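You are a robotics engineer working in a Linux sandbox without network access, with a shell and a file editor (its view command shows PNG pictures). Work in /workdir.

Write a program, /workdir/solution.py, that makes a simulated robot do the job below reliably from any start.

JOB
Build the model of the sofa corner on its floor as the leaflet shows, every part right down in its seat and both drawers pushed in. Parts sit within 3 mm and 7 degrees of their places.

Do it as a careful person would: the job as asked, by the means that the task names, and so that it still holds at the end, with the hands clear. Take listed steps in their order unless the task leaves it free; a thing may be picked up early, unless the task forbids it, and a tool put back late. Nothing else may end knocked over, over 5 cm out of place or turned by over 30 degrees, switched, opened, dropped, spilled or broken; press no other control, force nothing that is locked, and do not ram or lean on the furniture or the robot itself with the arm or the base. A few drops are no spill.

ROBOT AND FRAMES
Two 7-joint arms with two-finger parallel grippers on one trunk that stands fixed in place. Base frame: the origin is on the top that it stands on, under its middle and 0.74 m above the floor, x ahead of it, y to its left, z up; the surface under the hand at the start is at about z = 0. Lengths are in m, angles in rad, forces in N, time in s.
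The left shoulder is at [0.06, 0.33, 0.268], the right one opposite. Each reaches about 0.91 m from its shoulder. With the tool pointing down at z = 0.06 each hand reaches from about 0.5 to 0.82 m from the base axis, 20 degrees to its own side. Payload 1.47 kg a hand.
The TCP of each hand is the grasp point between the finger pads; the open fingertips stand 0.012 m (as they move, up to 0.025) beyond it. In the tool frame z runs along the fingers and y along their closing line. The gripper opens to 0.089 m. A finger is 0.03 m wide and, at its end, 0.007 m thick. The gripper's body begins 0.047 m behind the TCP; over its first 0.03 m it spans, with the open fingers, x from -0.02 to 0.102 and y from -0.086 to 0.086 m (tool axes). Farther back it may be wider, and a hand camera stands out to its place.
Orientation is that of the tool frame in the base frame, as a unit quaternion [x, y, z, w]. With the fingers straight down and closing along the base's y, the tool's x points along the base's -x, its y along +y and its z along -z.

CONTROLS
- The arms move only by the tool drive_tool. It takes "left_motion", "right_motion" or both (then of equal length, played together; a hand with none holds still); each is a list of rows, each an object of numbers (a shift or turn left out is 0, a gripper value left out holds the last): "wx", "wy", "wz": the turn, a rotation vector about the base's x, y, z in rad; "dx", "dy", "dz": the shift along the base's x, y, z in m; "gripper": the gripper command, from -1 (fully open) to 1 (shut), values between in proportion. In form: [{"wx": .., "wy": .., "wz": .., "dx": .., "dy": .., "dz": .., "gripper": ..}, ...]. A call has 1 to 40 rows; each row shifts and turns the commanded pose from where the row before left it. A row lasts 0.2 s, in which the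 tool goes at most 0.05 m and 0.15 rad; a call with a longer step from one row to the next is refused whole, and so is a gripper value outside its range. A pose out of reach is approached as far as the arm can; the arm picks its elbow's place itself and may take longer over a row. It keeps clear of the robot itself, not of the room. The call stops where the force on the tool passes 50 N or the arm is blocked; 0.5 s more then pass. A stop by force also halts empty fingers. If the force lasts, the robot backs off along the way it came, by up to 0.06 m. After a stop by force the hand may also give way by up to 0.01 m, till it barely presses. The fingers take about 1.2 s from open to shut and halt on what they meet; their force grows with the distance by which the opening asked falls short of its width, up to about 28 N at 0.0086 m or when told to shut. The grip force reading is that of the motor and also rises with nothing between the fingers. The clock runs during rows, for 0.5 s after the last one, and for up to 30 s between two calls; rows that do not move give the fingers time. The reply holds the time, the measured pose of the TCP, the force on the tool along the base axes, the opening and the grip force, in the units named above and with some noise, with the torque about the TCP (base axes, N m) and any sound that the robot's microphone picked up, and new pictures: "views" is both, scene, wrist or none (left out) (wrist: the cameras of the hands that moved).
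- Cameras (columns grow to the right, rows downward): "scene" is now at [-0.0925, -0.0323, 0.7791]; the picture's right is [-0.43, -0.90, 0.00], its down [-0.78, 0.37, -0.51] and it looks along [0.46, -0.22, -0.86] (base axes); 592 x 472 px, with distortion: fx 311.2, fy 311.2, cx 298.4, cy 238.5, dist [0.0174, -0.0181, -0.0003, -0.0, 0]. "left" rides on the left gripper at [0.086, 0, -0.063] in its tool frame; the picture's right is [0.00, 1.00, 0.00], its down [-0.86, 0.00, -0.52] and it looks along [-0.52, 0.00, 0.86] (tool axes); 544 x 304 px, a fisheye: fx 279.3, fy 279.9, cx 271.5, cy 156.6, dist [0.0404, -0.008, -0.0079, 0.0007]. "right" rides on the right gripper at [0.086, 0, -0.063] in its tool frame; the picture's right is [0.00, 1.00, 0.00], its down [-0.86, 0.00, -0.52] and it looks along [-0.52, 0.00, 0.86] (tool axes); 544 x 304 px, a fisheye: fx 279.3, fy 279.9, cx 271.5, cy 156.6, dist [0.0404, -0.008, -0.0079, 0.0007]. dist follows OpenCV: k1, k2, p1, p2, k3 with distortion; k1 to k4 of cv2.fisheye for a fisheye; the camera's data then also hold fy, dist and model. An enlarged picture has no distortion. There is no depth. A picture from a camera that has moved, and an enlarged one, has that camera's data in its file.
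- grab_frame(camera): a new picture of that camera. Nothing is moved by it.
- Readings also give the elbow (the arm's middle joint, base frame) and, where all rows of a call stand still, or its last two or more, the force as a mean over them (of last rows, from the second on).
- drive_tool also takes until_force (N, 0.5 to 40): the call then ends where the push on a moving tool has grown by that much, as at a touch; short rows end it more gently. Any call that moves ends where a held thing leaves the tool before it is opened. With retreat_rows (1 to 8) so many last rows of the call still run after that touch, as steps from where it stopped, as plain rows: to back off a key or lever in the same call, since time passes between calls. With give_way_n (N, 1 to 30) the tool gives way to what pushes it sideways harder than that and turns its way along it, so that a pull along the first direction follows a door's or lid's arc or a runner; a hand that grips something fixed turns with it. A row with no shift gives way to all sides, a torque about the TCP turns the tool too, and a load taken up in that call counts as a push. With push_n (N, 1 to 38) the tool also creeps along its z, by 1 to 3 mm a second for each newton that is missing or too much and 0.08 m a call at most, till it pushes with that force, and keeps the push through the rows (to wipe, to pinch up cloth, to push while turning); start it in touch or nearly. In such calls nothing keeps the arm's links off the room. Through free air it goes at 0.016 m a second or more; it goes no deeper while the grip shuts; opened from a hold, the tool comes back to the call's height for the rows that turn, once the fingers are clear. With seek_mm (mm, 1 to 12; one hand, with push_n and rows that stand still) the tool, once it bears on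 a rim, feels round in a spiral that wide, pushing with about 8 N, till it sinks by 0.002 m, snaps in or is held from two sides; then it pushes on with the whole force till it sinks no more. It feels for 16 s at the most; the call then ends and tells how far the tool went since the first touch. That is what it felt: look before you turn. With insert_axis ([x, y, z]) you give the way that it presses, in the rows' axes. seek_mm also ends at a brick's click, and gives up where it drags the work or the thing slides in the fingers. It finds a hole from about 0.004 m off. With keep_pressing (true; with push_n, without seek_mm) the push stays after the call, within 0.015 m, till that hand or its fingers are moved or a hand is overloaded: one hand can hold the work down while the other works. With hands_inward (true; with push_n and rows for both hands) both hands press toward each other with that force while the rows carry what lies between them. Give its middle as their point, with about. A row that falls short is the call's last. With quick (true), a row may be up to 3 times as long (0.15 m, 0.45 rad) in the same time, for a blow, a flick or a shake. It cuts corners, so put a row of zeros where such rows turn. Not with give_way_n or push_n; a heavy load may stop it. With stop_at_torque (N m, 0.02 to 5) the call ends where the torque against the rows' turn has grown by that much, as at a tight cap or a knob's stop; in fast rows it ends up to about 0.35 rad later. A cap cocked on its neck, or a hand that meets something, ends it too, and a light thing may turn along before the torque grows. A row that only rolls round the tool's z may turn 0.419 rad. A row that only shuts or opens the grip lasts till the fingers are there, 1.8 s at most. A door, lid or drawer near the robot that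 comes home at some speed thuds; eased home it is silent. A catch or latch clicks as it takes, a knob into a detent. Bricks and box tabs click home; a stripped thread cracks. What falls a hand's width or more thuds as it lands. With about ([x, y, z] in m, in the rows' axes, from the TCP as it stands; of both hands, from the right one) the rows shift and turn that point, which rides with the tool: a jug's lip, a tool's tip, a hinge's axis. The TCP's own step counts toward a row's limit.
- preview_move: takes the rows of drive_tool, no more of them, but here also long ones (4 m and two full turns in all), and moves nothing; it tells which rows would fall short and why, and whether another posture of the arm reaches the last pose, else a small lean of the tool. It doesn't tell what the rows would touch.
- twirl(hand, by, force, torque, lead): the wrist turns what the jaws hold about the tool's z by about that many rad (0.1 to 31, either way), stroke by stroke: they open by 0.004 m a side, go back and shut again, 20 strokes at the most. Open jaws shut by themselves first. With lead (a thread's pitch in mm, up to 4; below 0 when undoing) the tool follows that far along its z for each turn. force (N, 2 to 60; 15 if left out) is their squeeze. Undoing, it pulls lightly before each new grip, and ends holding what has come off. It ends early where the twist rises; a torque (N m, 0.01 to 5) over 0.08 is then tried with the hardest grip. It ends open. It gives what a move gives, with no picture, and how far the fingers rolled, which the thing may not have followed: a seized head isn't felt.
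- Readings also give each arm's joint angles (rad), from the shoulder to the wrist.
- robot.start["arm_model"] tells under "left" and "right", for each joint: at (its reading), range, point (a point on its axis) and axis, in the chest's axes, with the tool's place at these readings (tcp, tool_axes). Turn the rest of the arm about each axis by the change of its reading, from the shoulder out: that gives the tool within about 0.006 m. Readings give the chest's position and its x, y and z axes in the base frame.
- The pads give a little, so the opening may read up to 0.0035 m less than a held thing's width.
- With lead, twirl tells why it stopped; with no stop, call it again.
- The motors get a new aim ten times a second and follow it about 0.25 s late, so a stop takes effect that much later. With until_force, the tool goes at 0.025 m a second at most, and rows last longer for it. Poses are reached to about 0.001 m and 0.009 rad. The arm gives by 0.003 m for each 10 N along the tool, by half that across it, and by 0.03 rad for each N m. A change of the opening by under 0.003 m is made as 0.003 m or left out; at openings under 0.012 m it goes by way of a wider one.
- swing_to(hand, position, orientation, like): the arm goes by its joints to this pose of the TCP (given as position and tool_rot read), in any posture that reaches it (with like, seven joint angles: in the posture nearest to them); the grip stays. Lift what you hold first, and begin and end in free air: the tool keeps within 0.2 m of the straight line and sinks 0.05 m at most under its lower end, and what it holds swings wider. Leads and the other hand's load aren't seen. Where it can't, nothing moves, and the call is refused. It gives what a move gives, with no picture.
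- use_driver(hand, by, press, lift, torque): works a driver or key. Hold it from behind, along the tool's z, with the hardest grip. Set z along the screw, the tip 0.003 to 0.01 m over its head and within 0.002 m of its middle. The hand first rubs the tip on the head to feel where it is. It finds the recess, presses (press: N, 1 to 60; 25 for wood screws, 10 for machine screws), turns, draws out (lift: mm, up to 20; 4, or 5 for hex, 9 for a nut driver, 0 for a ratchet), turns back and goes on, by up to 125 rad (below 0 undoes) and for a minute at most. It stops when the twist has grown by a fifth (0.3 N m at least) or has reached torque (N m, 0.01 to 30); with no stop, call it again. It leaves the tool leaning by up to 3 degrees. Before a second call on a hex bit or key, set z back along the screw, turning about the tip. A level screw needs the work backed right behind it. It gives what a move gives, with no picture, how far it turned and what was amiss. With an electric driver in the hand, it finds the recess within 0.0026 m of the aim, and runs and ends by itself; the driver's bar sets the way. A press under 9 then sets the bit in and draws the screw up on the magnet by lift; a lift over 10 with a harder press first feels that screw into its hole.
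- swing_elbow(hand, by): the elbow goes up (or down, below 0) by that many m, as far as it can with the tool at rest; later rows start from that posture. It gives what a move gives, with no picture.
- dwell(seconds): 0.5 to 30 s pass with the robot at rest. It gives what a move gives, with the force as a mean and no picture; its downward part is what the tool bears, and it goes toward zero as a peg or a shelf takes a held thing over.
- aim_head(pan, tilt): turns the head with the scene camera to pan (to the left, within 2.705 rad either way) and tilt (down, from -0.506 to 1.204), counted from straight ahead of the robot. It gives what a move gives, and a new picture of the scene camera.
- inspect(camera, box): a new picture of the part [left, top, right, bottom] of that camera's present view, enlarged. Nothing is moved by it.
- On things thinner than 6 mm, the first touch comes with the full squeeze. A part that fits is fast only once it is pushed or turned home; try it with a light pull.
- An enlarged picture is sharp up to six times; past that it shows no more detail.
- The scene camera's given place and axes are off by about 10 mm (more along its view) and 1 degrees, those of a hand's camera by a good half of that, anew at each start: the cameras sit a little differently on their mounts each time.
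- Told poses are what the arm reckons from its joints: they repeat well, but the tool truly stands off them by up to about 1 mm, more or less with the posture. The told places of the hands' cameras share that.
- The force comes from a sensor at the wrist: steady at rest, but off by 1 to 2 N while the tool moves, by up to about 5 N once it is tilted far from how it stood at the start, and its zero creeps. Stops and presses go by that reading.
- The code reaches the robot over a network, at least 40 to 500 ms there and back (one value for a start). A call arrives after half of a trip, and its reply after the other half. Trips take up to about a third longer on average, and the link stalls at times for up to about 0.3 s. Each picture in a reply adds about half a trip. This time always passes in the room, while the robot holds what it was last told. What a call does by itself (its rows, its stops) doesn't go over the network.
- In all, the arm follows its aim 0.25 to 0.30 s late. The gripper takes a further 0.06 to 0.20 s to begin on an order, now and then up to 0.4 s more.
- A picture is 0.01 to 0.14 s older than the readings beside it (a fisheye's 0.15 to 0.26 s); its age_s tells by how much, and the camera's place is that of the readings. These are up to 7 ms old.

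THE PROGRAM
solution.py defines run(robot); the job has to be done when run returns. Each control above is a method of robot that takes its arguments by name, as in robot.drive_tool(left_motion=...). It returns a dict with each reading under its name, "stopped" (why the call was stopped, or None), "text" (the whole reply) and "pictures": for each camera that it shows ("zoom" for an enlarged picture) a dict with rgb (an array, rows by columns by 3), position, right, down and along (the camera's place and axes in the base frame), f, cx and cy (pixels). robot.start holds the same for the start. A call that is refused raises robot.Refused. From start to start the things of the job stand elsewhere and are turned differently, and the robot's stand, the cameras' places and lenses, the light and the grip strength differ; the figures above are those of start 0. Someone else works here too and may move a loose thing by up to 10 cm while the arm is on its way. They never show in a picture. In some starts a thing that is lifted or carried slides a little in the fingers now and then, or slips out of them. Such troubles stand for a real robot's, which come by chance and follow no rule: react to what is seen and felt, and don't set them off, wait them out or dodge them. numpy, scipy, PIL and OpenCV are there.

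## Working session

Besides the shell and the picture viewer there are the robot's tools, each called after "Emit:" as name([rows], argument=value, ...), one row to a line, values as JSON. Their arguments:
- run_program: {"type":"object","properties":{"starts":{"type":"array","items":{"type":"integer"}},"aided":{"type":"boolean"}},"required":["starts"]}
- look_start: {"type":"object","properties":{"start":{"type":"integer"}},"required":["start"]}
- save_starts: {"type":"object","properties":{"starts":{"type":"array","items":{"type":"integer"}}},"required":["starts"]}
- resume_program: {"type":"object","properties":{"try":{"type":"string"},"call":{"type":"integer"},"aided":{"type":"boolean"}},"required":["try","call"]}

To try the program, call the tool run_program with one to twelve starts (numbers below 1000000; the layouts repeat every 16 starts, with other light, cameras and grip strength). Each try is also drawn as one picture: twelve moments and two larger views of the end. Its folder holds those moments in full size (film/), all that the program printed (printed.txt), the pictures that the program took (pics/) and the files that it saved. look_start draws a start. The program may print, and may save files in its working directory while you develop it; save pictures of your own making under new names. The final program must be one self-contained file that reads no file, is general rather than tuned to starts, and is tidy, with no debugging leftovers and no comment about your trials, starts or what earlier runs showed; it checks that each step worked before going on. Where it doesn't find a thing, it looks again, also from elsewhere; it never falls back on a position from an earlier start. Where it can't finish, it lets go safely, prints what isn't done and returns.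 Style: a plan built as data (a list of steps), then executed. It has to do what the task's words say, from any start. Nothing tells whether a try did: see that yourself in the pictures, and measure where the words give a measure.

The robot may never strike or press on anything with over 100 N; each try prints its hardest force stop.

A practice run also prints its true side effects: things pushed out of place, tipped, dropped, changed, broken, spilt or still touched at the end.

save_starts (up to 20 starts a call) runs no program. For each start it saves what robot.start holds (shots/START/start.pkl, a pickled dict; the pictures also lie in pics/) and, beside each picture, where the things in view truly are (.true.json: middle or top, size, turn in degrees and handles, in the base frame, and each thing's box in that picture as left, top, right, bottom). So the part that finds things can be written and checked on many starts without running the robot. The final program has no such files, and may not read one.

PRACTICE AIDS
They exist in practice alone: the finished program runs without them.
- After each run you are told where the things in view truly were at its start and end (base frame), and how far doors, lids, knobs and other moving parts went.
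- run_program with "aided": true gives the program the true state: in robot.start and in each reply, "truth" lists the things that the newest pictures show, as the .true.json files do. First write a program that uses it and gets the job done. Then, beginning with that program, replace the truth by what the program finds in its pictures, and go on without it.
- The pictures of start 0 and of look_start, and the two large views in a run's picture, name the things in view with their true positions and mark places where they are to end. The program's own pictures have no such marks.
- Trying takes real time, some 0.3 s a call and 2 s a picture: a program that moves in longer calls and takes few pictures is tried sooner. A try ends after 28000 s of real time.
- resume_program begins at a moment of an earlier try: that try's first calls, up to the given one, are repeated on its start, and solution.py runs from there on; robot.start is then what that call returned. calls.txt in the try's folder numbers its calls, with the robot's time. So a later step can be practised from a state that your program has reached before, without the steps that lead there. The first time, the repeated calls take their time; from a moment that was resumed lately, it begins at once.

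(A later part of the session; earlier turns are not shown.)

```bash
cd /workdir; cat src/i_grasp.py
```

```text
# ---------------------------------------------------------------------------
# Choosing the hand, the grasp and the way for carrying a part
# ---------------------------------------------------------------------------

PAD_HALF, PAD_LENGTH = 15 * MM, 30 * MM
STEEPEST = 62 * DEG
MARGINS = {9 * MM: 0.0, 5 * MM: 0.15, 2.5 * MM: 0.5}      # how far each finger stands off the part, and the cost
LEAST_ROOM = 1.4 * MM
BERTHS = 21 * MM, 8 * MM    # the room between the hand and the robot's body: what it always allows, and what it may
IN_PLACE, IN_LINE = 3 * MM, 4 * DEG
PITCHES = 15, 5         # degrees between the holds that are tried, at first and in a tight place
EVERY = slice(None)
REGRIP = 4.0            # the cost of one more carry


@dataclass
class Holds:
    """Ways to hold a part: tool frames in its frame, with the width gripped, the cost and a number for each orientation."""
    frames: np.ndarray
    widths: np.ndarray
    costs: np.ndarray
    groups: np.ndarray


@functools.cache
def holds_of(kind, pitch):
    """The holds on a kind of part, at so many degrees from one another round each closing line."""
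    found, group = [], 0
    for rank, (axis, *ranges) in enumerate(kind.grips):
        low, high = np.array(ranges).T * MM
        width, size = high[axis] - low[axis], (high - low) * (np.arange(3) != axis)
        cells = np.clip(size // MM, 1, 40).astype(int)
        face = (np.indices(cells).reshape(3, -1).T + 0.5) / cells * size - size / 2
        area = np.prod(np.delete(size, axis))
        signs = (1,) if kind.turns == ROUND and axis != Z else BOTH
        angles = (0,) if kind.turns == ROUND and axis == Z else np.arange(0, 360, pitch) * DEG
        for sign, angle in itertools.product(signs, angles):
            y = sign * np.eye(3)[axis]
            z = Rotation.from_rotvec(angle * y).apply(np.roll(y, 1))
            turn = np.c_[np.cross(y, z), y, z]
            across, _, along = (face @ turn).T
            spacing = max(4 * MM if area > 100e-6 else 2 * MM, across.max() / 10)
            shift, tip = grid((min(across.max() + 9 * MM, 0.05), spacing), (14 * MM, 2 * MM)).T
            tip = tip + 18 * MM - np.abs(size @ np.abs(z)) / 2
            touch = (np.abs(across - shift[:, None]) < PAD_HALF) & (np.abs(along - tip[:, None] + PAD_LENGTH / 2) < PAD_LENGTH / 2)
            share = touch.mean(1) * area / min(area, 420e-6)
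            middle = touch @ face / np.maximum(touch.sum(1, keepdims=True), 1)
            lever = norm((middle + (low + high) / 2 - kind.shape.middle)[:, :2], axis=1)
            cost = 1.5 * np.clip(1 - share, 0, 1) + lever / 0.04 + 0.4 * np.abs(middle @ turn[:, 0] - shift) / PAD_HALF + 0.4 * rank
            cost += 0.2 * np.abs(tip - middle @ z - 9 * MM) / PAD_LENGTH
            frames = np.tile(frame(turn=turn), (len(tip), 1, 1))
            frames[:, :3, 3] = (low + high) / 2 + np.outer(shift, turn[:, 0]) + np.outer(tip - fingertip(width), z)
            good = touch.mean(1) > min(0.5, 45e-6 / area)
            for gap in (width + 2 * MM, width + 10 * MM):
                good &= clearance(carried(frames, hand_blocks(gap)), kind.blocks, 2 * MM) > 0.4 * MM
            good &= clearance(carried(frames, hand_blocks(width)[6:]), kind.blocks, 6 * MM) > 5 * MM
            found.append((frames[good], np.full(good.sum(), width), cost[good], np.full(good.sum(), group)))
            group += 1
    return Holds(*map(np.concatenate, zip(*found)))


def spins(turns):
    count = 24 if turns == ROUND else turns
    return np.array([upright(0, 0, 0, 2 * np.pi * k / count) for k in range(count)])


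def hand_room(tools, gaps, obstacles, far=8 * MM):
    """The least clearance of the hand at these frames, with the fingers at any of the gaps."""
    batches = np.array_split(tools, 1 + tools.size // 50000)
    return np.min([np.concatenate([clearance(carried(batch, hand_blocks(gap)), obstacles, far) for batch in batches]) for gap in gaps], 0)


def stances(tools, widths, obstacles):
    """The cost of standing at each tool frame (a row for each hold), and the best opening of the fingers there."""
    tilt = np.arccos(np.clip(-tools[..., 2, 2], -1, 1))
    lean = np.abs(tools[..., 2, 1])
    usable = (tilt < STEEPEST) & (lean < 0.55)
    costs, openings = np.full(usable.shape, np.inf), np.zeros(usable.shape)
    for width in np.unique(widths):
        these = usable & (widths == width)[:, None]
        height, shut = hand_room(tools[these], [width], [TABLE]), hand_room(tools[these], [width], obstacles)
        for margin, price in MARGINS.items():
            gap = min(width + 2 * margin, OPEN)
            room = np.minimum(shut, hand_room(tools[these], [gap], obstacles))
            low = np.minimum(height, hand_room(tools[these], [gap], [TABLE]))
            cost = price + 1.2 * (1 - room / (8 * MM)) ** 2 + 0.6 * np.clip(1 - low / (4 * MM), 0, 1) + (1.2 * tilt + 3 * lean)[these]
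            cost[np.minimum(room, low) < LEAST_ROOM] = np.inf
            openings[these] = np.where(cost < costs[these], gap, openings[these])
            costs[these] = np.minimum(cost, costs[these])
    return costs, openings


def outlook(holds, pose, turns, usable, obstacles):
    """The tool frames of the usable holds on a part at this pose, a column for each turn; their costs and openings."""
    tools = pose @ spins(turns) @ holds.frames[usable, None]
    return tools, *stances(tools, holds.widths[usable], obstacles)


@functools.cache
def table_holds(kind, pitch):
    """For each way that a part can rest, the holds in which it can be taken from the bare table."""
    return [np.flatnonzero(np.isfinite(outlook(holds_of(kind, pitch), rest, own_turns(kind), EVERY, [])[1]).any(1)) for rest in kind.rests]


def own_turns(kind):
    """In how many turns a loose part may be taken to stand."""
    return ROUND if kind.turns == ROUND else 1


def unpropped(thing):
    """The pose in which the thing lies where nothing props it up."""
    rest = thing.kind.lying_on(-thing.pose[2, :3])
    if rest[2, :3] @ thing.pose[2, :3] > np.cos(10 * DEG):
        return thing.pose
    return upright(*thing.middle[:2], max(thing.corners[:, 2].min(), 0), yaw_of(thing.pose @ inv(rest))) @ rest


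def shoving_tools(thing, way):
    """Frames of the shut hand with its tip on the ground close behind a thing, or on top of a flat or leaning one; and their costs."""
    low, high = thing.corners[:, 2].min(), thing.corners[:, 2].max()
    rear = ((thing.middle - thing.corners) @ way).max()
    points = [(*(thing.middle - back * way)[:2], low) for back in np.arange(10 * MM, rear + 25 * MM, 7 * MM)]
    if high - low < 0.7 * np.median(thing.kind.shape.high - thing.kind.shape.low) or unpropped(thing) is not thing.pose:
        points += [(*thing.middle[:2], z) for z in np.arange(high, thing.middle[2], -3 * MM)]
    leans = [(0, 0, 0)] + [(lean * np.cos(a), lean * np.sin(a), 0) for lean in (0.35, 0.65, 0.95) for a in np.arange(0, 360, 45) * DEG]
    turns = np.array([frame(turn=lean) @ pointing_down((0, 0, 0), yaw) for lean in leans for yaw in np.arange(0, 360, 30) * DEG])
    lowest = np.c_[np.clip(-10 * turns[:, 2, :2], -1, 1) * (16 * MM, 7 * MM), np.full(len(turns), fingertip(0))]
    turns[:, :3, 3] = -np.einsum("nij,nj->ni", turns[:, :3, :3], lowest)
    tools = np.concatenate([frame(point) @ turns for point in points])
    costs = np.arccos(np.clip(-tools[:, 2, 2], -1, 1)) + np.repeat([0.5 * (z == low) for _, _, z in points], len(turns))
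    pads = hand_blocks(0.0)[[0, 3]]
    here, ahead = (clearance(carried(shifted(tools, step * way), pads), thing.blocks) for step in (0, 9 * MM))
    close = (hand_room(raised(tools, 3 * MM), [0.0], thing.blocks) > 2 * MM) & (np.minimum(here, ahead) < 1.5 * MM)
    return tools[close], costs[close]


@dataclass
class Target:
    """Where a part is to go: its pose, the way of its last straight move, and in how many turns it may stand there."""
    pose: np.ndarray
    turns: int
    entry: np.ndarray


def roughly(pose):
    return tuple(np.round(pose.ravel(), 2))


def standing_place(kind, pose):
    return Target(pose, own_turns(kind), -2 * MM * UP)


def in_place(thing, target):
    """The pose of the seat if the thing stands in it, else None."""
    poses = target.pose @ spins(target.turns)
    pose = poses[np.argmax(np.einsum("nij,ij->n", poses[:, :3, :3], thing.pose[:3, :3]))]
    off = step_between(pose, thing.pose)
    turn = off[3:5] if target.turns == ROUND else off[3:]
    return pose if norm(off[:3]) < IN_PLACE and norm(turn) < IN_LINE else None


@dataclass
class Carry:
    arm: Arm
    thing: Thing
    width: float
    spin: np.ndarray        # how a round thing is taken to be turned where it stands
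    hold: np.ndarray        # the tool in the thing's frame
    opening: float
    look: float             # how far above the grasp the hand stops to look
    landing: np.ndarray     # the thing's pose at the end
    standoff: np.ndarray    # from there to where the carrying ends
    release: float
    purpose: str = "seat"       # or "set down", or "shove"
    origin: np.ndarray = None   # where the thing was taken from

    @property
    def grasp(self):
        return self.thing.pose @ self.spin @ self.hold

    @property
    def lined_up(self):
        """Whether the thing already lies on a level way into its seat, from which it can't be lifted."""
        off = step_between(self.landing, self.thing.pose)
        nearest_point = np.clip(off[:3] @ self.standoff / (self.standoff @ self.standoff), 0, 1) * self.standoff
        return is_level(self.standoff) and norm(off[:3] - nearest_point) < 8 * MM and norm(off[3:]) < 0.4

    @property
    def stances(self):
        """The arm and its tool frame at the two ends."""
        return [(self.arm, self.grasp), (self.arm, self.landing @ self.hold)]


class Planner:
    def __init__(self, room, mover):
        self.room, self.mover = room, mover
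        self.begin()

    def begin(self, bold=False):
        """Forget what has been tried. A bold planner tries more grasps, also close to the robot's body."""
        self.failures, self.used_places, self.shoves = [], set(), []
        self.berth, self.pitch, self.blindness = BERTHS[bold], PITCHES[bold], (np.inf, REGRIP)[bold]

    def choose(self, parts, target):
        """The carry that best brings one of these parts nearer to the target, or None.

        A part that lies on the model goes first, and what lies in the way at the target is taken away before.
        """
        model = Thing(parts[0].kind, target.pose)
        strays = sorted((thing for thing in self.room.loose() if self.room.floor.lies_under(thing.middle)),
                        key=lambda thing: norm(thing.middle - model.middle))
        parts = [thing for thing in strays if thing in parts][:1] or parts
        way_in = np.vstack([carried(shifted(target.pose, -share * target.entry), model.kind.blocks) for share in (0, 1, 2)])
        in_the_way = [thing for thing in strays if thing not in parts and clearance(thing.blocks, way_in) < 3 * MM]
        makeshifts = [(self.shove, parts), (self.clearing, parts)][::1 if len(self.shoves) < 2 else -1]
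        plans = [(self.removal, in_the_way), (self.shove, in_the_way), (functools.partial(self.carry, target=target), parts),
                 (functools.partial(self.detour, target=target), parts), (self.removal, [t for t in strays if t not in parts]), *makeshifts]
        return next(filter(None, (plan(thing) for plan, things in plans for thing in things)), None)

    def misgivings(self, arm, tools):
        """The cost of standing near where this arm has failed; twice in much the same way, or often, rules it out."""
        total = np.zeros(len(tools))
        for failed in (tool for who, tool in self.failures if who is arm):
            angle = np.arccos(np.clip((np.einsum("nij,ij->n", tools[:, :3, :3], failed[:3, :3]) - 1) / 2, -1, 1))
            total += np.exp(-(norm(tools[:, :3, 3] - failed[:3, 3], axis=1) / 0.08) ** 4) * (0.22 + 0.5 * np.exp(-(angle / 0.5) ** 2))
        return np.where(total < 1, 4 * total, np.inf)

    def reach_costs(self, arm, tools, costs, openings, groups):
        """The costs of these stances with what is awkward in them for this arm, and its last joint's angle."""
        costs, obstacles = costs.copy(), self.mover.obstacles(arm)
        for gap in np.unique(openings[np.isfinite(costs)]):
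            these = np.isfinite(costs) & (openings == gap)
            room = hand_room(tools[these], [gap], self.mover.robot_blocks(arm), 0.03)
            costs[these] += np.where(room > self.berth, np.interp(room, (0, BERTHS[0], 0.03), (12, 1, 0)), np.inf)
            costs[these] += self.misgivings(arm, tools[these])
        result, roll = np.full(costs.shape, np.inf), np.zeros(costs.shape)
        cells = [(rows, rows[costs[rows, column].argmin()], column) for rows in (np.flatnonzero(groups == g) for g in np.unique(groups))
                 for column in range(costs.shape[1]) if np.isfinite(costs[rows, column]).any()]
        if cells:
            goals = np.array([tools[row, column] for _, row, column in cells])
            q, miss = arm.chain.solve(goals, arm.chain.above(goals), 14)
            room = self.mover.arm_room(arm, q, obstacles)
            reach = norm(arm.chain.forward(q)[1][:, 4] - arm.chain.points[0], axis=1)
            cost = np.clip(1 - room / 0.02, 0, 1) + np.clip(reach - 0.5, 0, 1) / 0.2 + 0.1 * np.abs(q[:, 6]) + 0.15 * arm.parked
            for (rows, _, column), c, angle in zip(cells, np.where((miss < 1 * MM) & (room >= 0), cost, np.inf), q[:, 6]):
                result[rows, column], roll[rows, column] = c, angle
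        return costs + result, roll

    def standoff(self, thing, target):
        """The shortest step back from the target that leaves the thing clear of everything."""
        obstacles = self.room.blocks([thing])
        for more in np.arange(12, 120, 4) * MM:
            step = -target.entry - more * unit(target.entry)
            if clearance(carried(shifted(target.pose, step), thing.kind.bulk), obstacles) > 6 * MM:
                break
        return step

    def outlook(self, thing, place, usable):
        """The outlook at a place. On a level way into a seat, the camera has to be ahead of the fingers to see it."""
        holds, obstacles = holds_of(thing.kind, self.pitch), self.room.blocks([thing])[1:]
        tools, costs, openings = outlook(holds, place.pose, place.turns, usable, obstacles)
        if is_level(place.entry):
            costs[tools[..., :3, 0] @ unit(place.entry) < 0.5] += self.blindness
        return tools, costs, openings

    def options(self, thing, target):
        """The grasps that suit both ends, best first."""
        kind, holds, obstacles = thing.kind, holds_of(thing.kind, self.pitch), self.room.blocks([thing])[1:]
        picks, pick_costs, openings = self.outlook(thing, standing_place(kind, thing.pose), EVERY)
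        usable = np.flatnonzero(np.isfinite(pick_costs).any(1))
        places, place_costs, releases = self.outlook(thing, target, usable)
        picks, pick_costs, openings, groups = picks[usable], pick_costs[usable], openings[usable], holds.groups[usable]
        pick_costs[np.isinf(place_costs).all(1)] = np.inf
        open_ones = np.isfinite(pick_costs)
        sight_lines = capsule(picks[open_ones, :3] @ (*CAMERA_PLACE, 1), thing.middle, 0.0)
        pick_costs[open_ones] += 1.5 * (clearance(sight_lines[:, None], obstacles, 4 * MM) < 3 * MM)
        standoff, found = self.standoff(thing, target), []
        for arm in self.mover.working_arms:
            pick, pick_roll = self.reach_costs(arm, picks, pick_costs, openings, groups)
            place, place_roll = self.reach_costs(arm, places, place_costs, releases, groups)
            for rows in (np.flatnonzero(groups == group) for group in np.unique(groups)):
                total = ((holds.costs[usable[rows], None] + pick[rows])[:, :, None] + place[rows, None]
                         + 0.1 * np.abs(pick_roll[rows, :, None] - place_roll[rows, None]))
                found += [(total[:, i, j].min(), arm, rows[total[:, i, j].argmin()], i, j) for i, j in np.argwhere(np.isfinite(total).any(0))]
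        for _, arm, row, i, j in sorted(found, key=lambda option: option[0]):
            yield Carry(arm, thing, holds.widths[usable[row]], spins(own_turns(kind))[i], holds.frames[usable[row]],
                        openings[row, i], 0.0, target.pose @ spins(target.turns)[j], standoff, releases[row, j])

    def carry(self, thing, target, tries=14):
        """A way to take the thing to the target in one grasp, or None."""
        barred = set()
        for carry in self.options(thing, target):
            ends = [(end, arm, carry.width, *np.round(tool[:3, :3].ravel() * 6)) for end, (arm, tool) in enumerate(carry.stances)]
            if barred.isdisjoint(ends):
                q = self.reach_grasp(carry)
                if q is not None and self.reach_landing(carry, q):
                    return carry
                barred.add(ends[q is not None])
                if len(barred) >= tries:
                    break
        return None

    def reach_grasp(self, carry):
        """The arm's posture at the grasp if it gets there, by way of a halt above it."""
        arm, grasp = carry.arm, carry.grasp
        tips = apply(grasp, (0, 0, fingertip(carry.opening)))[2]
        for above in (0.035, 0.06, 0.02, 0.1):
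            carry.look = carry.thing.corners[:, 2].max() + above - tips
            for _, q in self.mover.approaches(arm, raised(grasp, carry.look), carry.opening)[:1]:
                return self.mover.line(arm, raised(grasp, carry.look), q, grasp)
        return None

    def reach_landing(self, carry, q):
        place = carry.landing @ carry.hold
        hover = shifted(place, carry.standoff)
        if carry.lined_up:
            return self.mover.line(carry.arm, carry.grasp, q, hover) is not None
        routes = self.mover.routes(carry.arm, carry.grasp, q, hover, carry.width, (carry.thing, inv(carry.hold)))
        return any(self.mover.line(carry.arm, hover, q, place) is not None for _, q in routes[:2])

    def free_spots(self, thing, near):
        """Points on the bare table with room round them, those near a point first."""
        spots = grid((0.24, 0.03), (0.6, 0.03), (0, 1)) + (0.34, 0, 0)
        posts = capsule(spots, spots + 0.15 * UP, thing.kind.shape.radius)[:, None]
        room = clearance(posts, self.room.blocks([thing])[1:], 0.09)
        chosen = []
        for index in np.argsort(norm(spots - near, axis=1) - 5 * room):
            if len(chosen) < 4 and room[index] > 0.01 and all(norm(spots[index] - other) > 0.1 for other in chosen):
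                chosen.append(spots[index])
        return chosen

    def prospects(self, thing, place, usable):
        """The cost of each arm's taking the thing in each hold at this place, the hold's own cost halved."""
        holds = holds_of(thing.kind, self.pitch)
        tools, costs, openings = self.outlook(thing, place, usable)
        result = np.full((len(self.mover.working_arms), len(holds.costs)), np.inf, np.float32)
        for row, arm in zip(result, self.mover.working_arms):
            row[usable] = self.reach_costs(arm, tools, costs, openings, holds.groups[usable])[0].min(1)
        return (result + holds.costs / 2).ravel()

    def stopovers(self, thing, target, rest_count):
        """Places on the table by way of which the thing gets to the target, best first; and which lead straight there."""
        kind = thing.kind
        here, goal = self.prospects(thing, standing_place(kind, thing.pose), EVERY), self.prospects(thing, target, EVERY)
        between = np.array([0.42, np.clip((thing.middle[1] + target.pose[1, 3]) / 2, -0.2, 0.2), 0])
        places, costs = [], []
        for spot, rest in itertools.product(self.free_spots(thing, between), range(rest_count)):
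            model = Thing(kind, kind.rests[rest])
            for yaw in (0,) if spins_freely(model) else np.array((-90, 0, 90, 180)) * DEG:
                pose = upright(*spot, yaw) @ model.pose
                if roughly(pose) not in self.used_places:
                    places.append(standing_place(kind, pose))
                    costs.append(self.prospects(thing, places[-1], table_holds(kind, self.pitch)[rest]) + 0.2 * (rest > len(kind.falls)))
        costs = np.reshape(costs, (len(places), len(here)))
        direct = to_go = (costs + goal).min(1)
        links = np.array([(costs + other).min(1) for other in costs]) + REGRIP
        for _ in range(3 * bool(places)):
            to_go = np.minimum(to_go, (links + to_go).min(1))
        total = (costs + here).min(1) + to_go
        return [(places[k], to_go[k] == direct[k]) for k in np.argsort(total)[:np.isfinite(total).sum()]]

    def could_go_on(self, thing, place, target):
        """Whether the thing could be taken to the target from another place."""
        pose, thing.pose = thing.pose, place.pose
        try:
            return self.carry(thing, target, 4) is not None
        finally:
            thing.pose = pose

    def detour(self, thing, target):
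        """A carry to a free place from which the target is easier to reach, or None."""
        for rest_count in (1, len(thing.kind.rests))[int(thing.pose[2, 2] < 0.9):]:
            for place, direct in self.stopovers(thing, target, rest_count)[:8]:
                carry = self.carry(thing, place, 4)
                if carry and (not direct or self.could_go_on(thing, place, target)):
                    self.used_places.add(roughly(place.pose))
                    carry.purpose = "set down"
                    return carry
        return None

    def removal(self, thing):
        """A carry that takes the thing to a free place, or None."""
        return self.detour(thing, standing_place(thing.kind, thing.pose))

    def clearing(self, thing):
        """A carry that takes a loose neighbour of the thing out of the hand's way, or None."""
        def nearness(other):
            return clearance(other.blocks, thing.blocks, 0.2) - 0.5 * other.top

        others = [other for other in self.room.loose() if other is not thing and other.kind is not WINDOW and nearness(other) < 0.05]
        return next(filter(None, map(self.removal, sorted(others, key=nearness))), None)

    def sweeps(self, thing):
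        """The short, free ways over its support after which the thing can be gripped, best first, as frames along each."""
        holds, obstacles = holds_of(thing.kind, PITCHES[0]), self.room.blocks([thing])[1:]
        steps = grid((0.09, 0.015), (0.09, 0.015), (0, 1))
        sweeps = np.array([[frame(share * step) for share in np.linspace(0, 1, 8)] for step in steps if 0.02 < norm(step) < 0.11])
        gaps = clearance(carried(sweeps @ raised(thing.pose, 2 * MM), thing.kind.bulk), obstacles)
        sweeps = sweeps[(gaps >= np.minimum(gaps[:, :1] - 0.2 * MM, 4 * MM)).all(1)]
        lying = unpropped(thing)
        usable = np.flatnonzero(np.isfinite(outlook(holds, lying, 1, EVERY, [])[1]))
        usable = usable[::1 + len(usable) // 300]
        tools = sweeps[:, -1] @ lying @ holds.frames[usable, None]
        costs = stances(tools, holds.widths[usable], obstacles)[0] + holds.costs[usable, None]
        costs += 60 * (0.06 - hand_room(tools, [OPEN / 2], [*TRUNK, *(arm.chain.column for arm in self.mover.rig.arms)], 0.06))
        costs = costs.min(0, initial=np.inf) + 10 * norm(sweeps[:, -1, :3, 3], axis=1)
        return sweeps[np.argsort(costs)[:np.isfinite(costs).sum()]]

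    def shove(self, thing):
        """A way, not yet tried, to shift the thing with the shut fingers to where the hand has more room; or None."""
        obstacles = self.room.blocks([thing])[1:]
        for sweep in self.sweeps(thing):
            course = thing.middle, apply(sweep[-1], thing.middle)
            if any(norm(np.subtract(course, tried), axis=1).max() < 0.01 for tried in self.shoves):
                continue
            tools, costs = shoving_tools(thing, unit(sweep[-1, :3, 3]))
            for along in sweep:
                room = hand_room(raised(along @ tools, 4 * MM), [0.0], obstacles)
                tools, costs = tools[room > 2.5 * MM], (costs - room / (8 * MM) / len(sweep))[room > 2.5 * MM]
            ends, found = np.stack([tools, sweep[-1] @ tools], 1), []
            for arm in self.mover.working_arms:
                total = self.reach_costs(arm, ends, np.c_[costs, costs], np.zeros(ends.shape[:2]), np.arange(len(ends)))[0].sum(1)
                found += [(cost, arm, tool) for cost, tool in zip(total, tools) if cost < np.inf]
            for _, arm, tool in sorted(found, key=lambda option: option[0])[:5]:
                carry = Carry(arm, thing, 0.0, np.eye(4), inv(thing.pose) @ tool, 0.0, 0.0, sweep[-1] @ thing.pose, 0 * UP, 0.0, "shove")
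                q = self.reach_grasp(carry)
                if q is not None and self.mover.line(arm, tool, q, sweep[-1] @ tool) is not None:
                    self.shoves.append(course)
                    return carry
        return None
```

```bash
cd /workdir; cat src/k_plan.py src/h_survey.py
```

```text
# ---------------------------------------------------------------------------
# The plan, in the leaflet's order
# ---------------------------------------------------------------------------

@dataclass(eq=False)
class Step:
    name: str
    kind: Kind
    carrier: Kind           # the part that holds the seat
    seat: tuple             # where the part's origin ends, in the carrier's frame (mm)
    travel: tuple           # its way from the mouth of the seat to the end (mm)


INTO_FLOOR, ONTO_PINS = (0, 0, -10), (0, 0, -7.8)
PLAN = [
    Step("rear left leg", LEG, FLOOR, (-66, 17, 20), INTO_FLOOR),
    Step("rear right leg", LEG, FLOOR, (66, 17, 20), INTO_FLOOR),
    Step("front left leg", LEG, FLOOR, (-66, -17, 20), INTO_FLOOR),
    Step("front right leg", LEG, FLOOR, (66, -17, 20), INTO_FLOOR),
    Step("sofa base", BASE, FLOOR, (0, 0, 52), (0, 0, -6.6)),
    Step("left seat pad", PAD, BASE, (-32.7, -8.2, 16), ONTO_PINS),
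    Step("right seat pad", PAD, BASE, (32.7, -8.2, 16), ONTO_PINS),
    Step("sofa back", BACK, BASE, (0, 21.2, 16), ONTO_PINS),
    Step("left armrest", ARMREST, BASE, (-75.2, -8.2, 16), ONTO_PINS),
    Step("right armrest", ARMREST, BASE, (75.2, -8.2, 16), ONTO_PINS),
    Step("left trestle", TRESTLE, FLOOR, (-32, -94, 20), INTO_FLOOR),
    Step("right trestle", TRESTLE, FLOOR, (32, -94, 20), INTO_FLOOR),
    Step("table top", TOP, FLOOR, (0, -94, 62), (0, 0, -8.6)),
    Step("lamp stand", STAND, FLOOR, (-120, 22, 20), INTO_FLOOR),
    Step("lampshade", SHADE, STAND, (0, 0, 100), (0, 0, -12)),
    Step("sideboard", SIDEBOARD, FLOOR, (152, 26, 20), INTO_FLOOR),
    Step("vase", VASE, SIDEBOARD, (26, 0, 70.4), (0, 0, -7)),
    Step("left drawer", DRAWER, SIDEBOARD, (-24, -8.2, 46.6), (0, 35.8, 0)),
    Step("right drawer", DRAWER, SIDEBOARD, (24, -8.2, 46.6), (0, 35.8, 0)),
    Step("window", WINDOW, FLOOR, (0, 66, 20), INTO_FLOOR),
]

ATTEMPTS = 26           # looks and carries for one step
WATCHFUL = 6            # in so many of them, other loose parts are also checked on the way


class Unfinished(Exception):
    """A step can't be done."""


class Builder:
    """Works through the plan."""

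    def __init__(self, robot):
        self.rig = Rig(robot)
        self.room = Room(self.rig)
        self.mover = Mover(self.rig, self.room)
        self.surveyor = Surveyor(self.rig, self.room, self.mover)
        self.planner = Planner(self.room, self.mover)
        self.worker = Worker(self.room, self.mover)
        self.done = {}          # for each step that is done, the part in its seat
        self.attempts = collections.Counter()
        self.handled = False    # whether a part has been handled since the model was last looked over
        self.shaken = False     # whether something may have knocked the model since then

    def get_ready(self):
        self.surveyor.find_floor()
        self.surveyor.calibrate_hands()
        self.surveyor.calibrate_head()
        self.surveyor.find_leaflet()
        self.surveyor.survey()

    @property
    def undone(self):
        return [step for step in PLAN if step.name not in self.done]

    def target(self, step):
        carrier = self.room.of(step.carrier)[0].pose
        return Target(carrier @ frame(np.array(step.seat) * MM), step.kind.turns, carrier[:3, :3] @ np.array(step.travel) * MM)

    def open_steps(self, kind):
        """The steps not yet done for parts of this kind whose seats are there to be filled."""
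        return [step for step in self.undone if step.kind is kind
                and (step.carrier is FLOOR or any(thing.seated for thing in self.room.of(step.carrier)))]

    def fetch(self, carry, watchful):
        """Pick a part up and bring it to just before its landing."""
        self.worker.approach(carry)
        for thing in self.surveyor.absent([self.surveyor.hand_view(carry.arm)]) if watchful else ():
            raise Lost(thing, "has been moved")
        self.worker.pick(carry)
        self.worker.bring(carry)

    def advance(self, step, watchful):
        """Take a part to the seat, or make it easier to take there."""
        if not self.room.loose(step.kind):
            self.surveyor.take_stock()
        parts, target = self.room.loose(step.kind), self.target(step)
        if not parts:
            raise Unfinished(f"no {step.kind.name} is to be seen")
        for thing in parts:
            if thing.doubt:
                self.surveyor.settle_doubt(thing)
        self.handled = True
        carry = self.planner.choose(parts, target)
        say(carry and carry.purpose, carry and describe(carry), "to", carry and carry.landing[:3, 3] * 1e3, carry and carry.landing[2, :3])
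        if not carry:
            self.planner.begin(bold=True)
            raise Lost(parts[0], "can't be taken as it was seen")
        if carry.purpose == "shove":
            self.worker.approach(carry)
            self.worker.shove(carry)
            self.room.sought.append(carry.thing)
            return
        self.fetch(carry, watchful)
        if carry.purpose == "seat":
            self.worker.seat(carry, self.room.of(step.carrier)[0], target.entry)
            self.note_seated(carry.thing)
        else:
            self.worker.set_down(carry, carry.landing, carry.release)

    def note_seated(self, thing):
        """Count the step as done in whose seat the thing stands, if there is one."""
        for step in self.open_steps(thing.kind):
            pose = in_place(thing, self.target(step))
            if pose is not None:
                thing.pose, thing.seated, self.done[step.name] = pose, True, thing

    def recover(self, lost):
        """Find a part again, in a seat near where it was lost or elsewhere."""
        seats = [self.target(step) for step in self.open_steps(lost.kind)]
        self.surveyor.look_again(lost, min(seats, key=lambda seat: norm(seat.pose[:3, 3] - lost.pose[:3, 3]), default=None))
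        for thing in self.room.loose(lost.kind):
            self.note_seated(thing)

    def review(self):
        """Look the model over, and take the parts that seem to have left their seats off the list of what is done."""
        gone = self.surveyor.unseated()
        self.handled = self.shaken = False
        for step in reversed(PLAN):
            if self.done.get(step.name) in gone:
                print(f"{step.name}: it needs a closer look.")
                self.done[step.name].seated = False
                self.room.sought.append(self.done.pop(step.name))

    def attempt(self, step):
        """Do the next thing that is needed for this step."""
        self.attempts[step.name] += 1
        if self.attempts[step.name] > ATTEMPTS:
            raise Unfinished(f"the {step.name} could not be put in its seat")
        mark(self, step)
        try:
            self.worker.free_hand()
            if self.room.sought:
                self.recover(self.room.sought[-1])
            elif self.shaken and self.done:
                self.review()
            else:
                self.advance(step, self.attempts[step.name] <= WATCHFUL)
        except Trouble as trouble:
            print(f"{step.name}: {trouble}.")
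            say("TROUBLE", trouble)
            self.planner.failures += trouble.blame
            self.shaken |= isinstance(trouble, Disturbed)
            if isinstance(trouble, Lost):
                self.shaken |= self.room.floor.lies_under(trouble.thing.middle, 0.1)
                self.room.sought.append(trouble.thing)

    def build(self):
        """Work on the first step that isn't done, till a last look bears out that all are."""
        self.get_ready()
        while self.undone:
            step = self.undone[0]
            self.planner.begin()
            if step.kind in self.surveyor.missing():
                self.room.sought.append(Thing(step.kind, self.target(step).pose))
            while self.undone[:1] == [step]:
                self.attempt(step)
            if self.handled and not self.undone:
                self.review()

    def withdraw(self):
        """Put down what is held, and take both hands away from the work."""
        for action in (self.worker.free_hand, self.mover.park_both):
            try:
                action()
            except Trouble as trouble:
                print(f"While withdrawing: {trouble}.")


def run(robot):
    builder = Builder(robot)
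    ROOM[0] = builder.room
    try:
        builder.build()
    except Exception as trouble:        # whatever the cause, the hands are still to be freed
        print(f"Stopped: {trouble}.")
    builder.withdraw()
    finish(builder)
    undone = ", ".join(step.name for step in builder.undone)
    print(f"Not done: {undone}." if undone else "The model is built.")


# ---------------------------------------------------------------------------
# Looking round the table
# ---------------------------------------------------------------------------

STOCK = {WINDOW: 1, BASE: 1, BACK: 1, SIDEBOARD: 1, LEG_RACK: 1, TOP: 1, PAD: 2, ARMREST: 2, DRAWER: 2,
         STAND: 1, VASE: 1, SHADE: 1, TRESTLE: 2, LEG: 4}
HEAD_TILT = 1.04
CALIBRATION_VIEWS = (((-110, -90, 220), -2.4), ((110, -80, 230), -0.3), ((-20, 60, 220), 1.8),     # place over the floor, yaw
                     ((90, 30, 130), 0.8), ((-90, 10, 130), -1.3), ((0, -90, 120), -2.6))


class Surveyor:
    """Finds out what stands where."""

    def __init__(self, rig, room, mover):
        self.rig, self.room, self.mover = rig, room, mover

    def find_floor(self):
        """Find the floor with the head camera."""
        self.mover.park_both()
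        for pan in (0.0, -0.5, 0.5):
            view = self.rig.turn_head(pan, HEAD_TILT)
            guess = spot_floor(view, (0.35, 0), np.array([0.25, 0.55]), np.arange(0, 360, 3) * DEG)
            pose, found = sight_floor(self.rig.picture(apply(guess, FLOOR.shape.middle), 2.5), guess, 0.02, 4 * DEG)
            if found.match > 0.7:
                self.room.things.append(Thing(FLOOR, upright(*guess[:2, 3], 0, yaw_of(pose))))
                return
        raise Trouble("the model's floor is not to be seen")

    def calibrate_hands(self):
        """Set both hand cameras right by views of the floor from several sides."""
        floor, height = self.room.floor, (0, UNKNOWN_HEIGHT)
        (left, front, _), (right, rear, _) = FLOOR.shape.low / MM, FLOOR.shape.high / MM
        unknown = list(carried(floor.pose, [block((-900, left), (-400, 400), height), block((right, 900), (-400, 400), height),
                                            block((left, right), (rear, 400), height), block((left, right), (-400, front), height),
                                            block((-900, 900), (rear + 150, 400), (0, 900))]))
        self.room.fixtures += unknown
        for arm in sorted(self.rig.arms, key=lambda a: -norm(a.chain.foot - floor.middle)):
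            side, views = np.sign(arm.chain.foot[1]), []
            for (x, y, z), yaw in CALIBRATION_VIEWS:
                for nearer, higher in ((0, 0), (50, 0), (-60, 0), (100, 0), (100, 50), (170, 50), (240, 50)):
                    place = apply(floor.pose, np.array((side * (x - nearer), y, z + higher)) * MM)
                    if self.mover.visit(arm, pointing_down(place, side * yaw)):
                        views.append(arm.wide_picture())
                        break
            fix, pose, misfits = calibrate(views, floor.pose)
            print(arm.name, len(views), np.round(np.array(misfits) * 1e3, 2))
            if len(misfits) < 3 or np.median(misfits) > 1 * MM:
                print(f"The {arm.name} hand's camera could not be set right; that hand stays idle.")
                continue
            arm.fix, floor.pose, arm.table_tint = fix, pose, table_tint(views, pose)
        del self.room.fixtures[-len(unknown):]

    def calibrate_head(self):
        self.mover.park_both()
        floor, views, sightings = self.room.floor, [], []
        for pan in (0.4, 0.0, -0.4):
            self.rig.turn_head(pan + np.arctan2(floor.middle[1], floor.middle[0] + 0.1), HEAD_TILT)
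            views.append(self.rig.picture(floor.middle, 3))
            pose, found = sight_floor(views[-1], floor.pose, 0.04, 4 * DEG)
            if found.match > 0.7:
                sightings.append((views[-1].told, inv(views[-1].T) @ pose))
        if sightings:
            self.rig.head_fix = solve_fix(sightings, floor.pose, np.array([0.01] * 3 + [0.015] * 3 + [1e-5] * 3))[0]
        self.rig.table_tint = table_tint(views, floor.pose)

    def find_leaflet(self):
        """Find the leaflet on its stand behind the floor, and by it the wall."""
        near = self.room.floor.pose @ upright(0.05, 0.19)
        view = self.rig.turn_head(float(np.arctan2(near[1, 3], near[0, 3] + 0.1)), HEAD_TILT - 0.15)
        view.cover = self.robot_cover()
        guesses = [Thing(LEAFLET, near @ upright(x, y)) for x, y in grid((0.2, 0.05), (0.05, 0.05))]
        leaflet, result = max((refit(guess, [view], (), 0.032, 8 * DEG, (8, 5, 4)) for guess in guesses), key=lambda pair: pair[1].evidence)
        say("leaflet", leaflet.middle * 1e3, result.match, result.seen)
        self.room.things.append(leaflet)
        self.room.add_wall(leaflet)

    def robot_cover(self, looking=None):
        """The robot's own links, as they hide the table from the head or from this arm's hand."""
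        blocks = list(TRUNK)
        for arm in self.rig.arms:
            links, hand = arm.chain.links(arm.q)[0], carried(arm.tool, hand_blocks(arm.gap))
            blocks += [*links[:4], *hand[6:8]] if arm is looking else [*links, *hand]
        return as_cover(blocks)

    def head_views(self, places):
        self.mover.park_both()
        found, cover = [], self.robot_cover()
        for place in places:
            if not self.rig.head.holds(self.rig.head.project(np.array(place)), 110) or not found:
                self.rig.turn_head(float(np.arctan2(place[1], place[0] + 0.1)), HEAD_TILT)
            view = self.rig.picture(np.array(place), 3)
            view.cover = cover
            found.append(Tinted(view, self.rig.table_tint))
        return found

    def hand_view(self, arm):
        view = arm.wide_picture()
        view.cover += self.robot_cover(arm)
        error, found = floor_error(view, self.room.floor.pose, self.room.cover([self.room.floor]))
        if found.seen > 0.15 and found.match > 0.75:
            view.T = inv(error) @ view.T
        return Tinted(view, arm.table_tint)

    def views_all_round(self, offset=0.0):
        """Views of the whole table from the head and from both hands; offset shifts the hands' viewpoints."""
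        middle = self.room.floor.middle
        found = self.head_views([(x, middle[1] + y, 0) for y in (0.45, 0.15, -0.15, -0.45) for x in (0.18, 0.48)])
        for arm in self.mover.working_arms:
            for count, bearing in enumerate(np.arange(-1.4, 1.41, 0.35) + offset):
                above = arm.chain.forward(arm.chain.poised(bearing))[0][0][:3, 3]
                if abs(above[1] - middle[1]) < KIT_REACH + 0.05 and above[1] * np.sign(arm.chain.foot[1]) > -0.1:
                    inward = pointing_down(above, bearing + np.pi + 0.35 * (-1) ** count, -0.1)
                    outward = pointing_down(above, bearing, -0.2)
                    for tool in (inward, outward)[:2 - count % 2]:
                        if self.mover.visit(arm, tool):
                            found.append(self.hand_view(arm))
        return found

    def close_views(self, place, count, height=0.2):
        """Views of a place by the hands, from different sides."""
        found, sides = [], []
        for arm in sorted(self.mover.working_arms, key=lambda a: abs(norm((place - a.chain.foot)[:2]) - 0.4) + 0.1 * a.parked):
            bearing = np.arctan2(*(place - arm.chain.foot)[1::-1])
            for tilt, turn in itertools.product((0.0, 0.35), (0, 2.1, -2.1, 1.05, -1.05, 2.8, -2.8)):
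                back = (height + 0.063) * np.tan(0.45 + tilt) - 0.086 - 0.063 * np.sin(tilt)
                tool = pointing_down(apply(upright(*place[:2], height, bearing + turn), (-back, 0, 0)), bearing + turn, tilt)
                side = unit(arm.camera(tool)[:3, 3] - place)
                if len(found) < count and all(side @ other < 0.93 for other in sides) and self.mover.visit(arm, tool):
                    found.append(self.hand_view(arm))
                    sides.append(side)
        return found

    def absent(self, tinted):
        """The loose parts that these views should show and don't."""
        gone = []
        for thing in self.room.loose():
            contrasts = [c for c in (seen.contrast(thing, self.room.cover([thing])) for seen in tinted) if c is not None]
            if contrasts and max(contrasts) < 0.25:
                say("faint", thing.kind.name, (thing.middle * 1e3).round(), np.array(contrasts))
            gone += [thing] * bool(contrasts and max(contrasts) < 0.06)
        return gone

    def knocked(self, lost, tinted):
        """The loose parts near a lost one whose outlines aren't where they were."""
        gone = []
        for thing in self.room.loose():
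            if clearance(thing.blocks, lost.blocks, 0.1) < 0.06:
                found = refit(thing, [seen.view for seen in tinted], self.room.cover([thing]), 3 * MM, 2 * DEG, CLOSING[:3])[1]
                say("neighbour", thing.kind.name, found.match, found.seen)
                gone += [thing] * bool(found.seen > 0.5 and found.match < 0.5)
        return gone

    def settle_doubt(self, thing):
        """Tell the sides of a part apart by a closer look."""
        merit, seen = appraise(thing, self.close_views(thing.middle, 3, 0.17), self.room.cover([thing]), 5 * MM, thing.fallen, thing.fallen)
        say("doubt", thing.kind.name, merit, yaw_of(seen.pose @ inv(thing.pose)) / DEG, seen.doubt)
        thing.pose, thing.doubt = seen.pose if merit > 0.3 else thing.pose, False

    def look_again(self, lost, seat):
        """Find a part that has gone missing: in or on a seat, round where it was last known to be, or anywhere."""
        self.room.forget([lost])
        self.room.losses.append(lost)
        tinted = self.close_views(lost.middle * (1, 1, 0.5), 3)
        self.room.forget(self.absent(tinted) + self.knocked(lost, tinted))
        views, cover, known = [seen.view for seen in tinted], self.room.cover(), self.room.of(lost.kind)
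        near = seat is not None and norm(seat.pose[:3, 3] - lost.pose[:3, 3]) < 0.06
        caught, match = find_at_seat(lost.kind, seat, views, cover) if near else (None, 0.0)
        if match < CERTAIN:
            if sum(thing.kind is lost.kind for thing in self.room.losses) % 3 == 0:
                tinted += self.views_all_round(0.09)
            self.add_missing(tinted, True)
        rivals = [thing for thing in self.room.of(lost.kind) if thing not in known]
        if match > max([FAIR] + [refit_freely(thing, views, cover, (1 * MM, 0.01), CLOSING)[1].match for thing in rivals]):
            self.room.forget(rivals)
            self.room.things.append(caught)
        for k, t in enumerate(tinted):
            show("again" + lost.kind.name.replace(" ", ""), t.view, [x for x in self.room.things if x.kind in STOCK and not x.seated][::-1])
        self.add_missing(tinted, True)
        self.take_stock(tinted)

    def unseated(self):
        """The seated parts that views of the model don't bear out."""
        floor, gone = self.room.floor, []
        views = [seen.view for x in (-0.07, 0.1) for seen in self.close_views(apply(floor.pose, (x, -0.02, 0.07)), 3, 0.24)]
        for thing in [thing for thing in self.room.things if thing.seated]:
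            shape, cover = thing.kind.seated_shape, self.room.cover([thing])
            results = [refit_freely(thing, [view], cover, (1.5 * MM, 0.01), (2, 1.3, 1), shape)[1] for view in views]
            showing = [view for view, result in zip(views, results) if result.seen > 0.15]
            found = refit_freely(thing, showing, cover, (3 * MM, 0.03), CLOSING, shape)[0]
            say("review", thing.kind.name, *(f"{r.match:.2f}/{r.seen:.2f}" for r in results), (found.middle - thing.middle) * 1e3)
            faint = max((r.match for r in results if r.seen > 0.15), default=0) < (0.45 if thing.kind.mirrors else 0.7)
            if len(showing) > 1 and (faint or norm(found.middle - thing.middle) > IN_PLACE + 0.5 * MM):
                gone.append(thing)
        for view in views:
            show("review", view, [thing for thing in self.room.things if thing.seated])
        return gone

    def missing(self):
        return {kind: count - len(self.room.of(kind)) for kind, count in STOCK.items() if count > len(self.room.of(kind))}

    def add_missing(self, tinted, fallen):
        for kind, count in self.missing().items():
            for thing in discover(kind, count, tinted, self.room, fallen):
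                say("found", kind.name, thing.middle * 1e3, thing.pose[2, :3], yaw_of(thing.pose) / DEG, thing.info)
                rack = thing.pose @ inv(WINDOW.rests[0])
                if kind is WINDOW and abs(rack[2, 3]) < 3 * MM and rack[2, 2] > 0.99:
                    self.room.forget(self.room.of(WINDOW_RACK))
                    self.room.things.append(Thing(WINDOW_RACK, rack))

    def survey(self):
        """Take the first stock, and set the leaflet's place right by the same views."""
        tinted, leaflet = self.views_all_round(), self.room.of(LEAFLET)[0]
        found, result = refit(leaflet, [seen.view for seen in tinted], (), 0.012, 3 * DEG, (8, 5, 4))
        say("leaflet", (found.middle - leaflet.middle) * 1e3, result.match)
        leaflet.pose = found.pose
        self.add_missing(tinted, False)
        self.take_stock(tinted, False, (0.17, 0.09))

    def take_stock(self, tinted=(), fallen=True, offsets=(0.0, 0.17)):
        """Find all parts of the kit, looking again from elsewhere for those not seen at first."""
        for offset in offsets:
            if self.missing():
                tinted = [*tinted, *self.views_all_round(offset)]
                self.add_missing(tinted, fallen)
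        self.room.fence()
```

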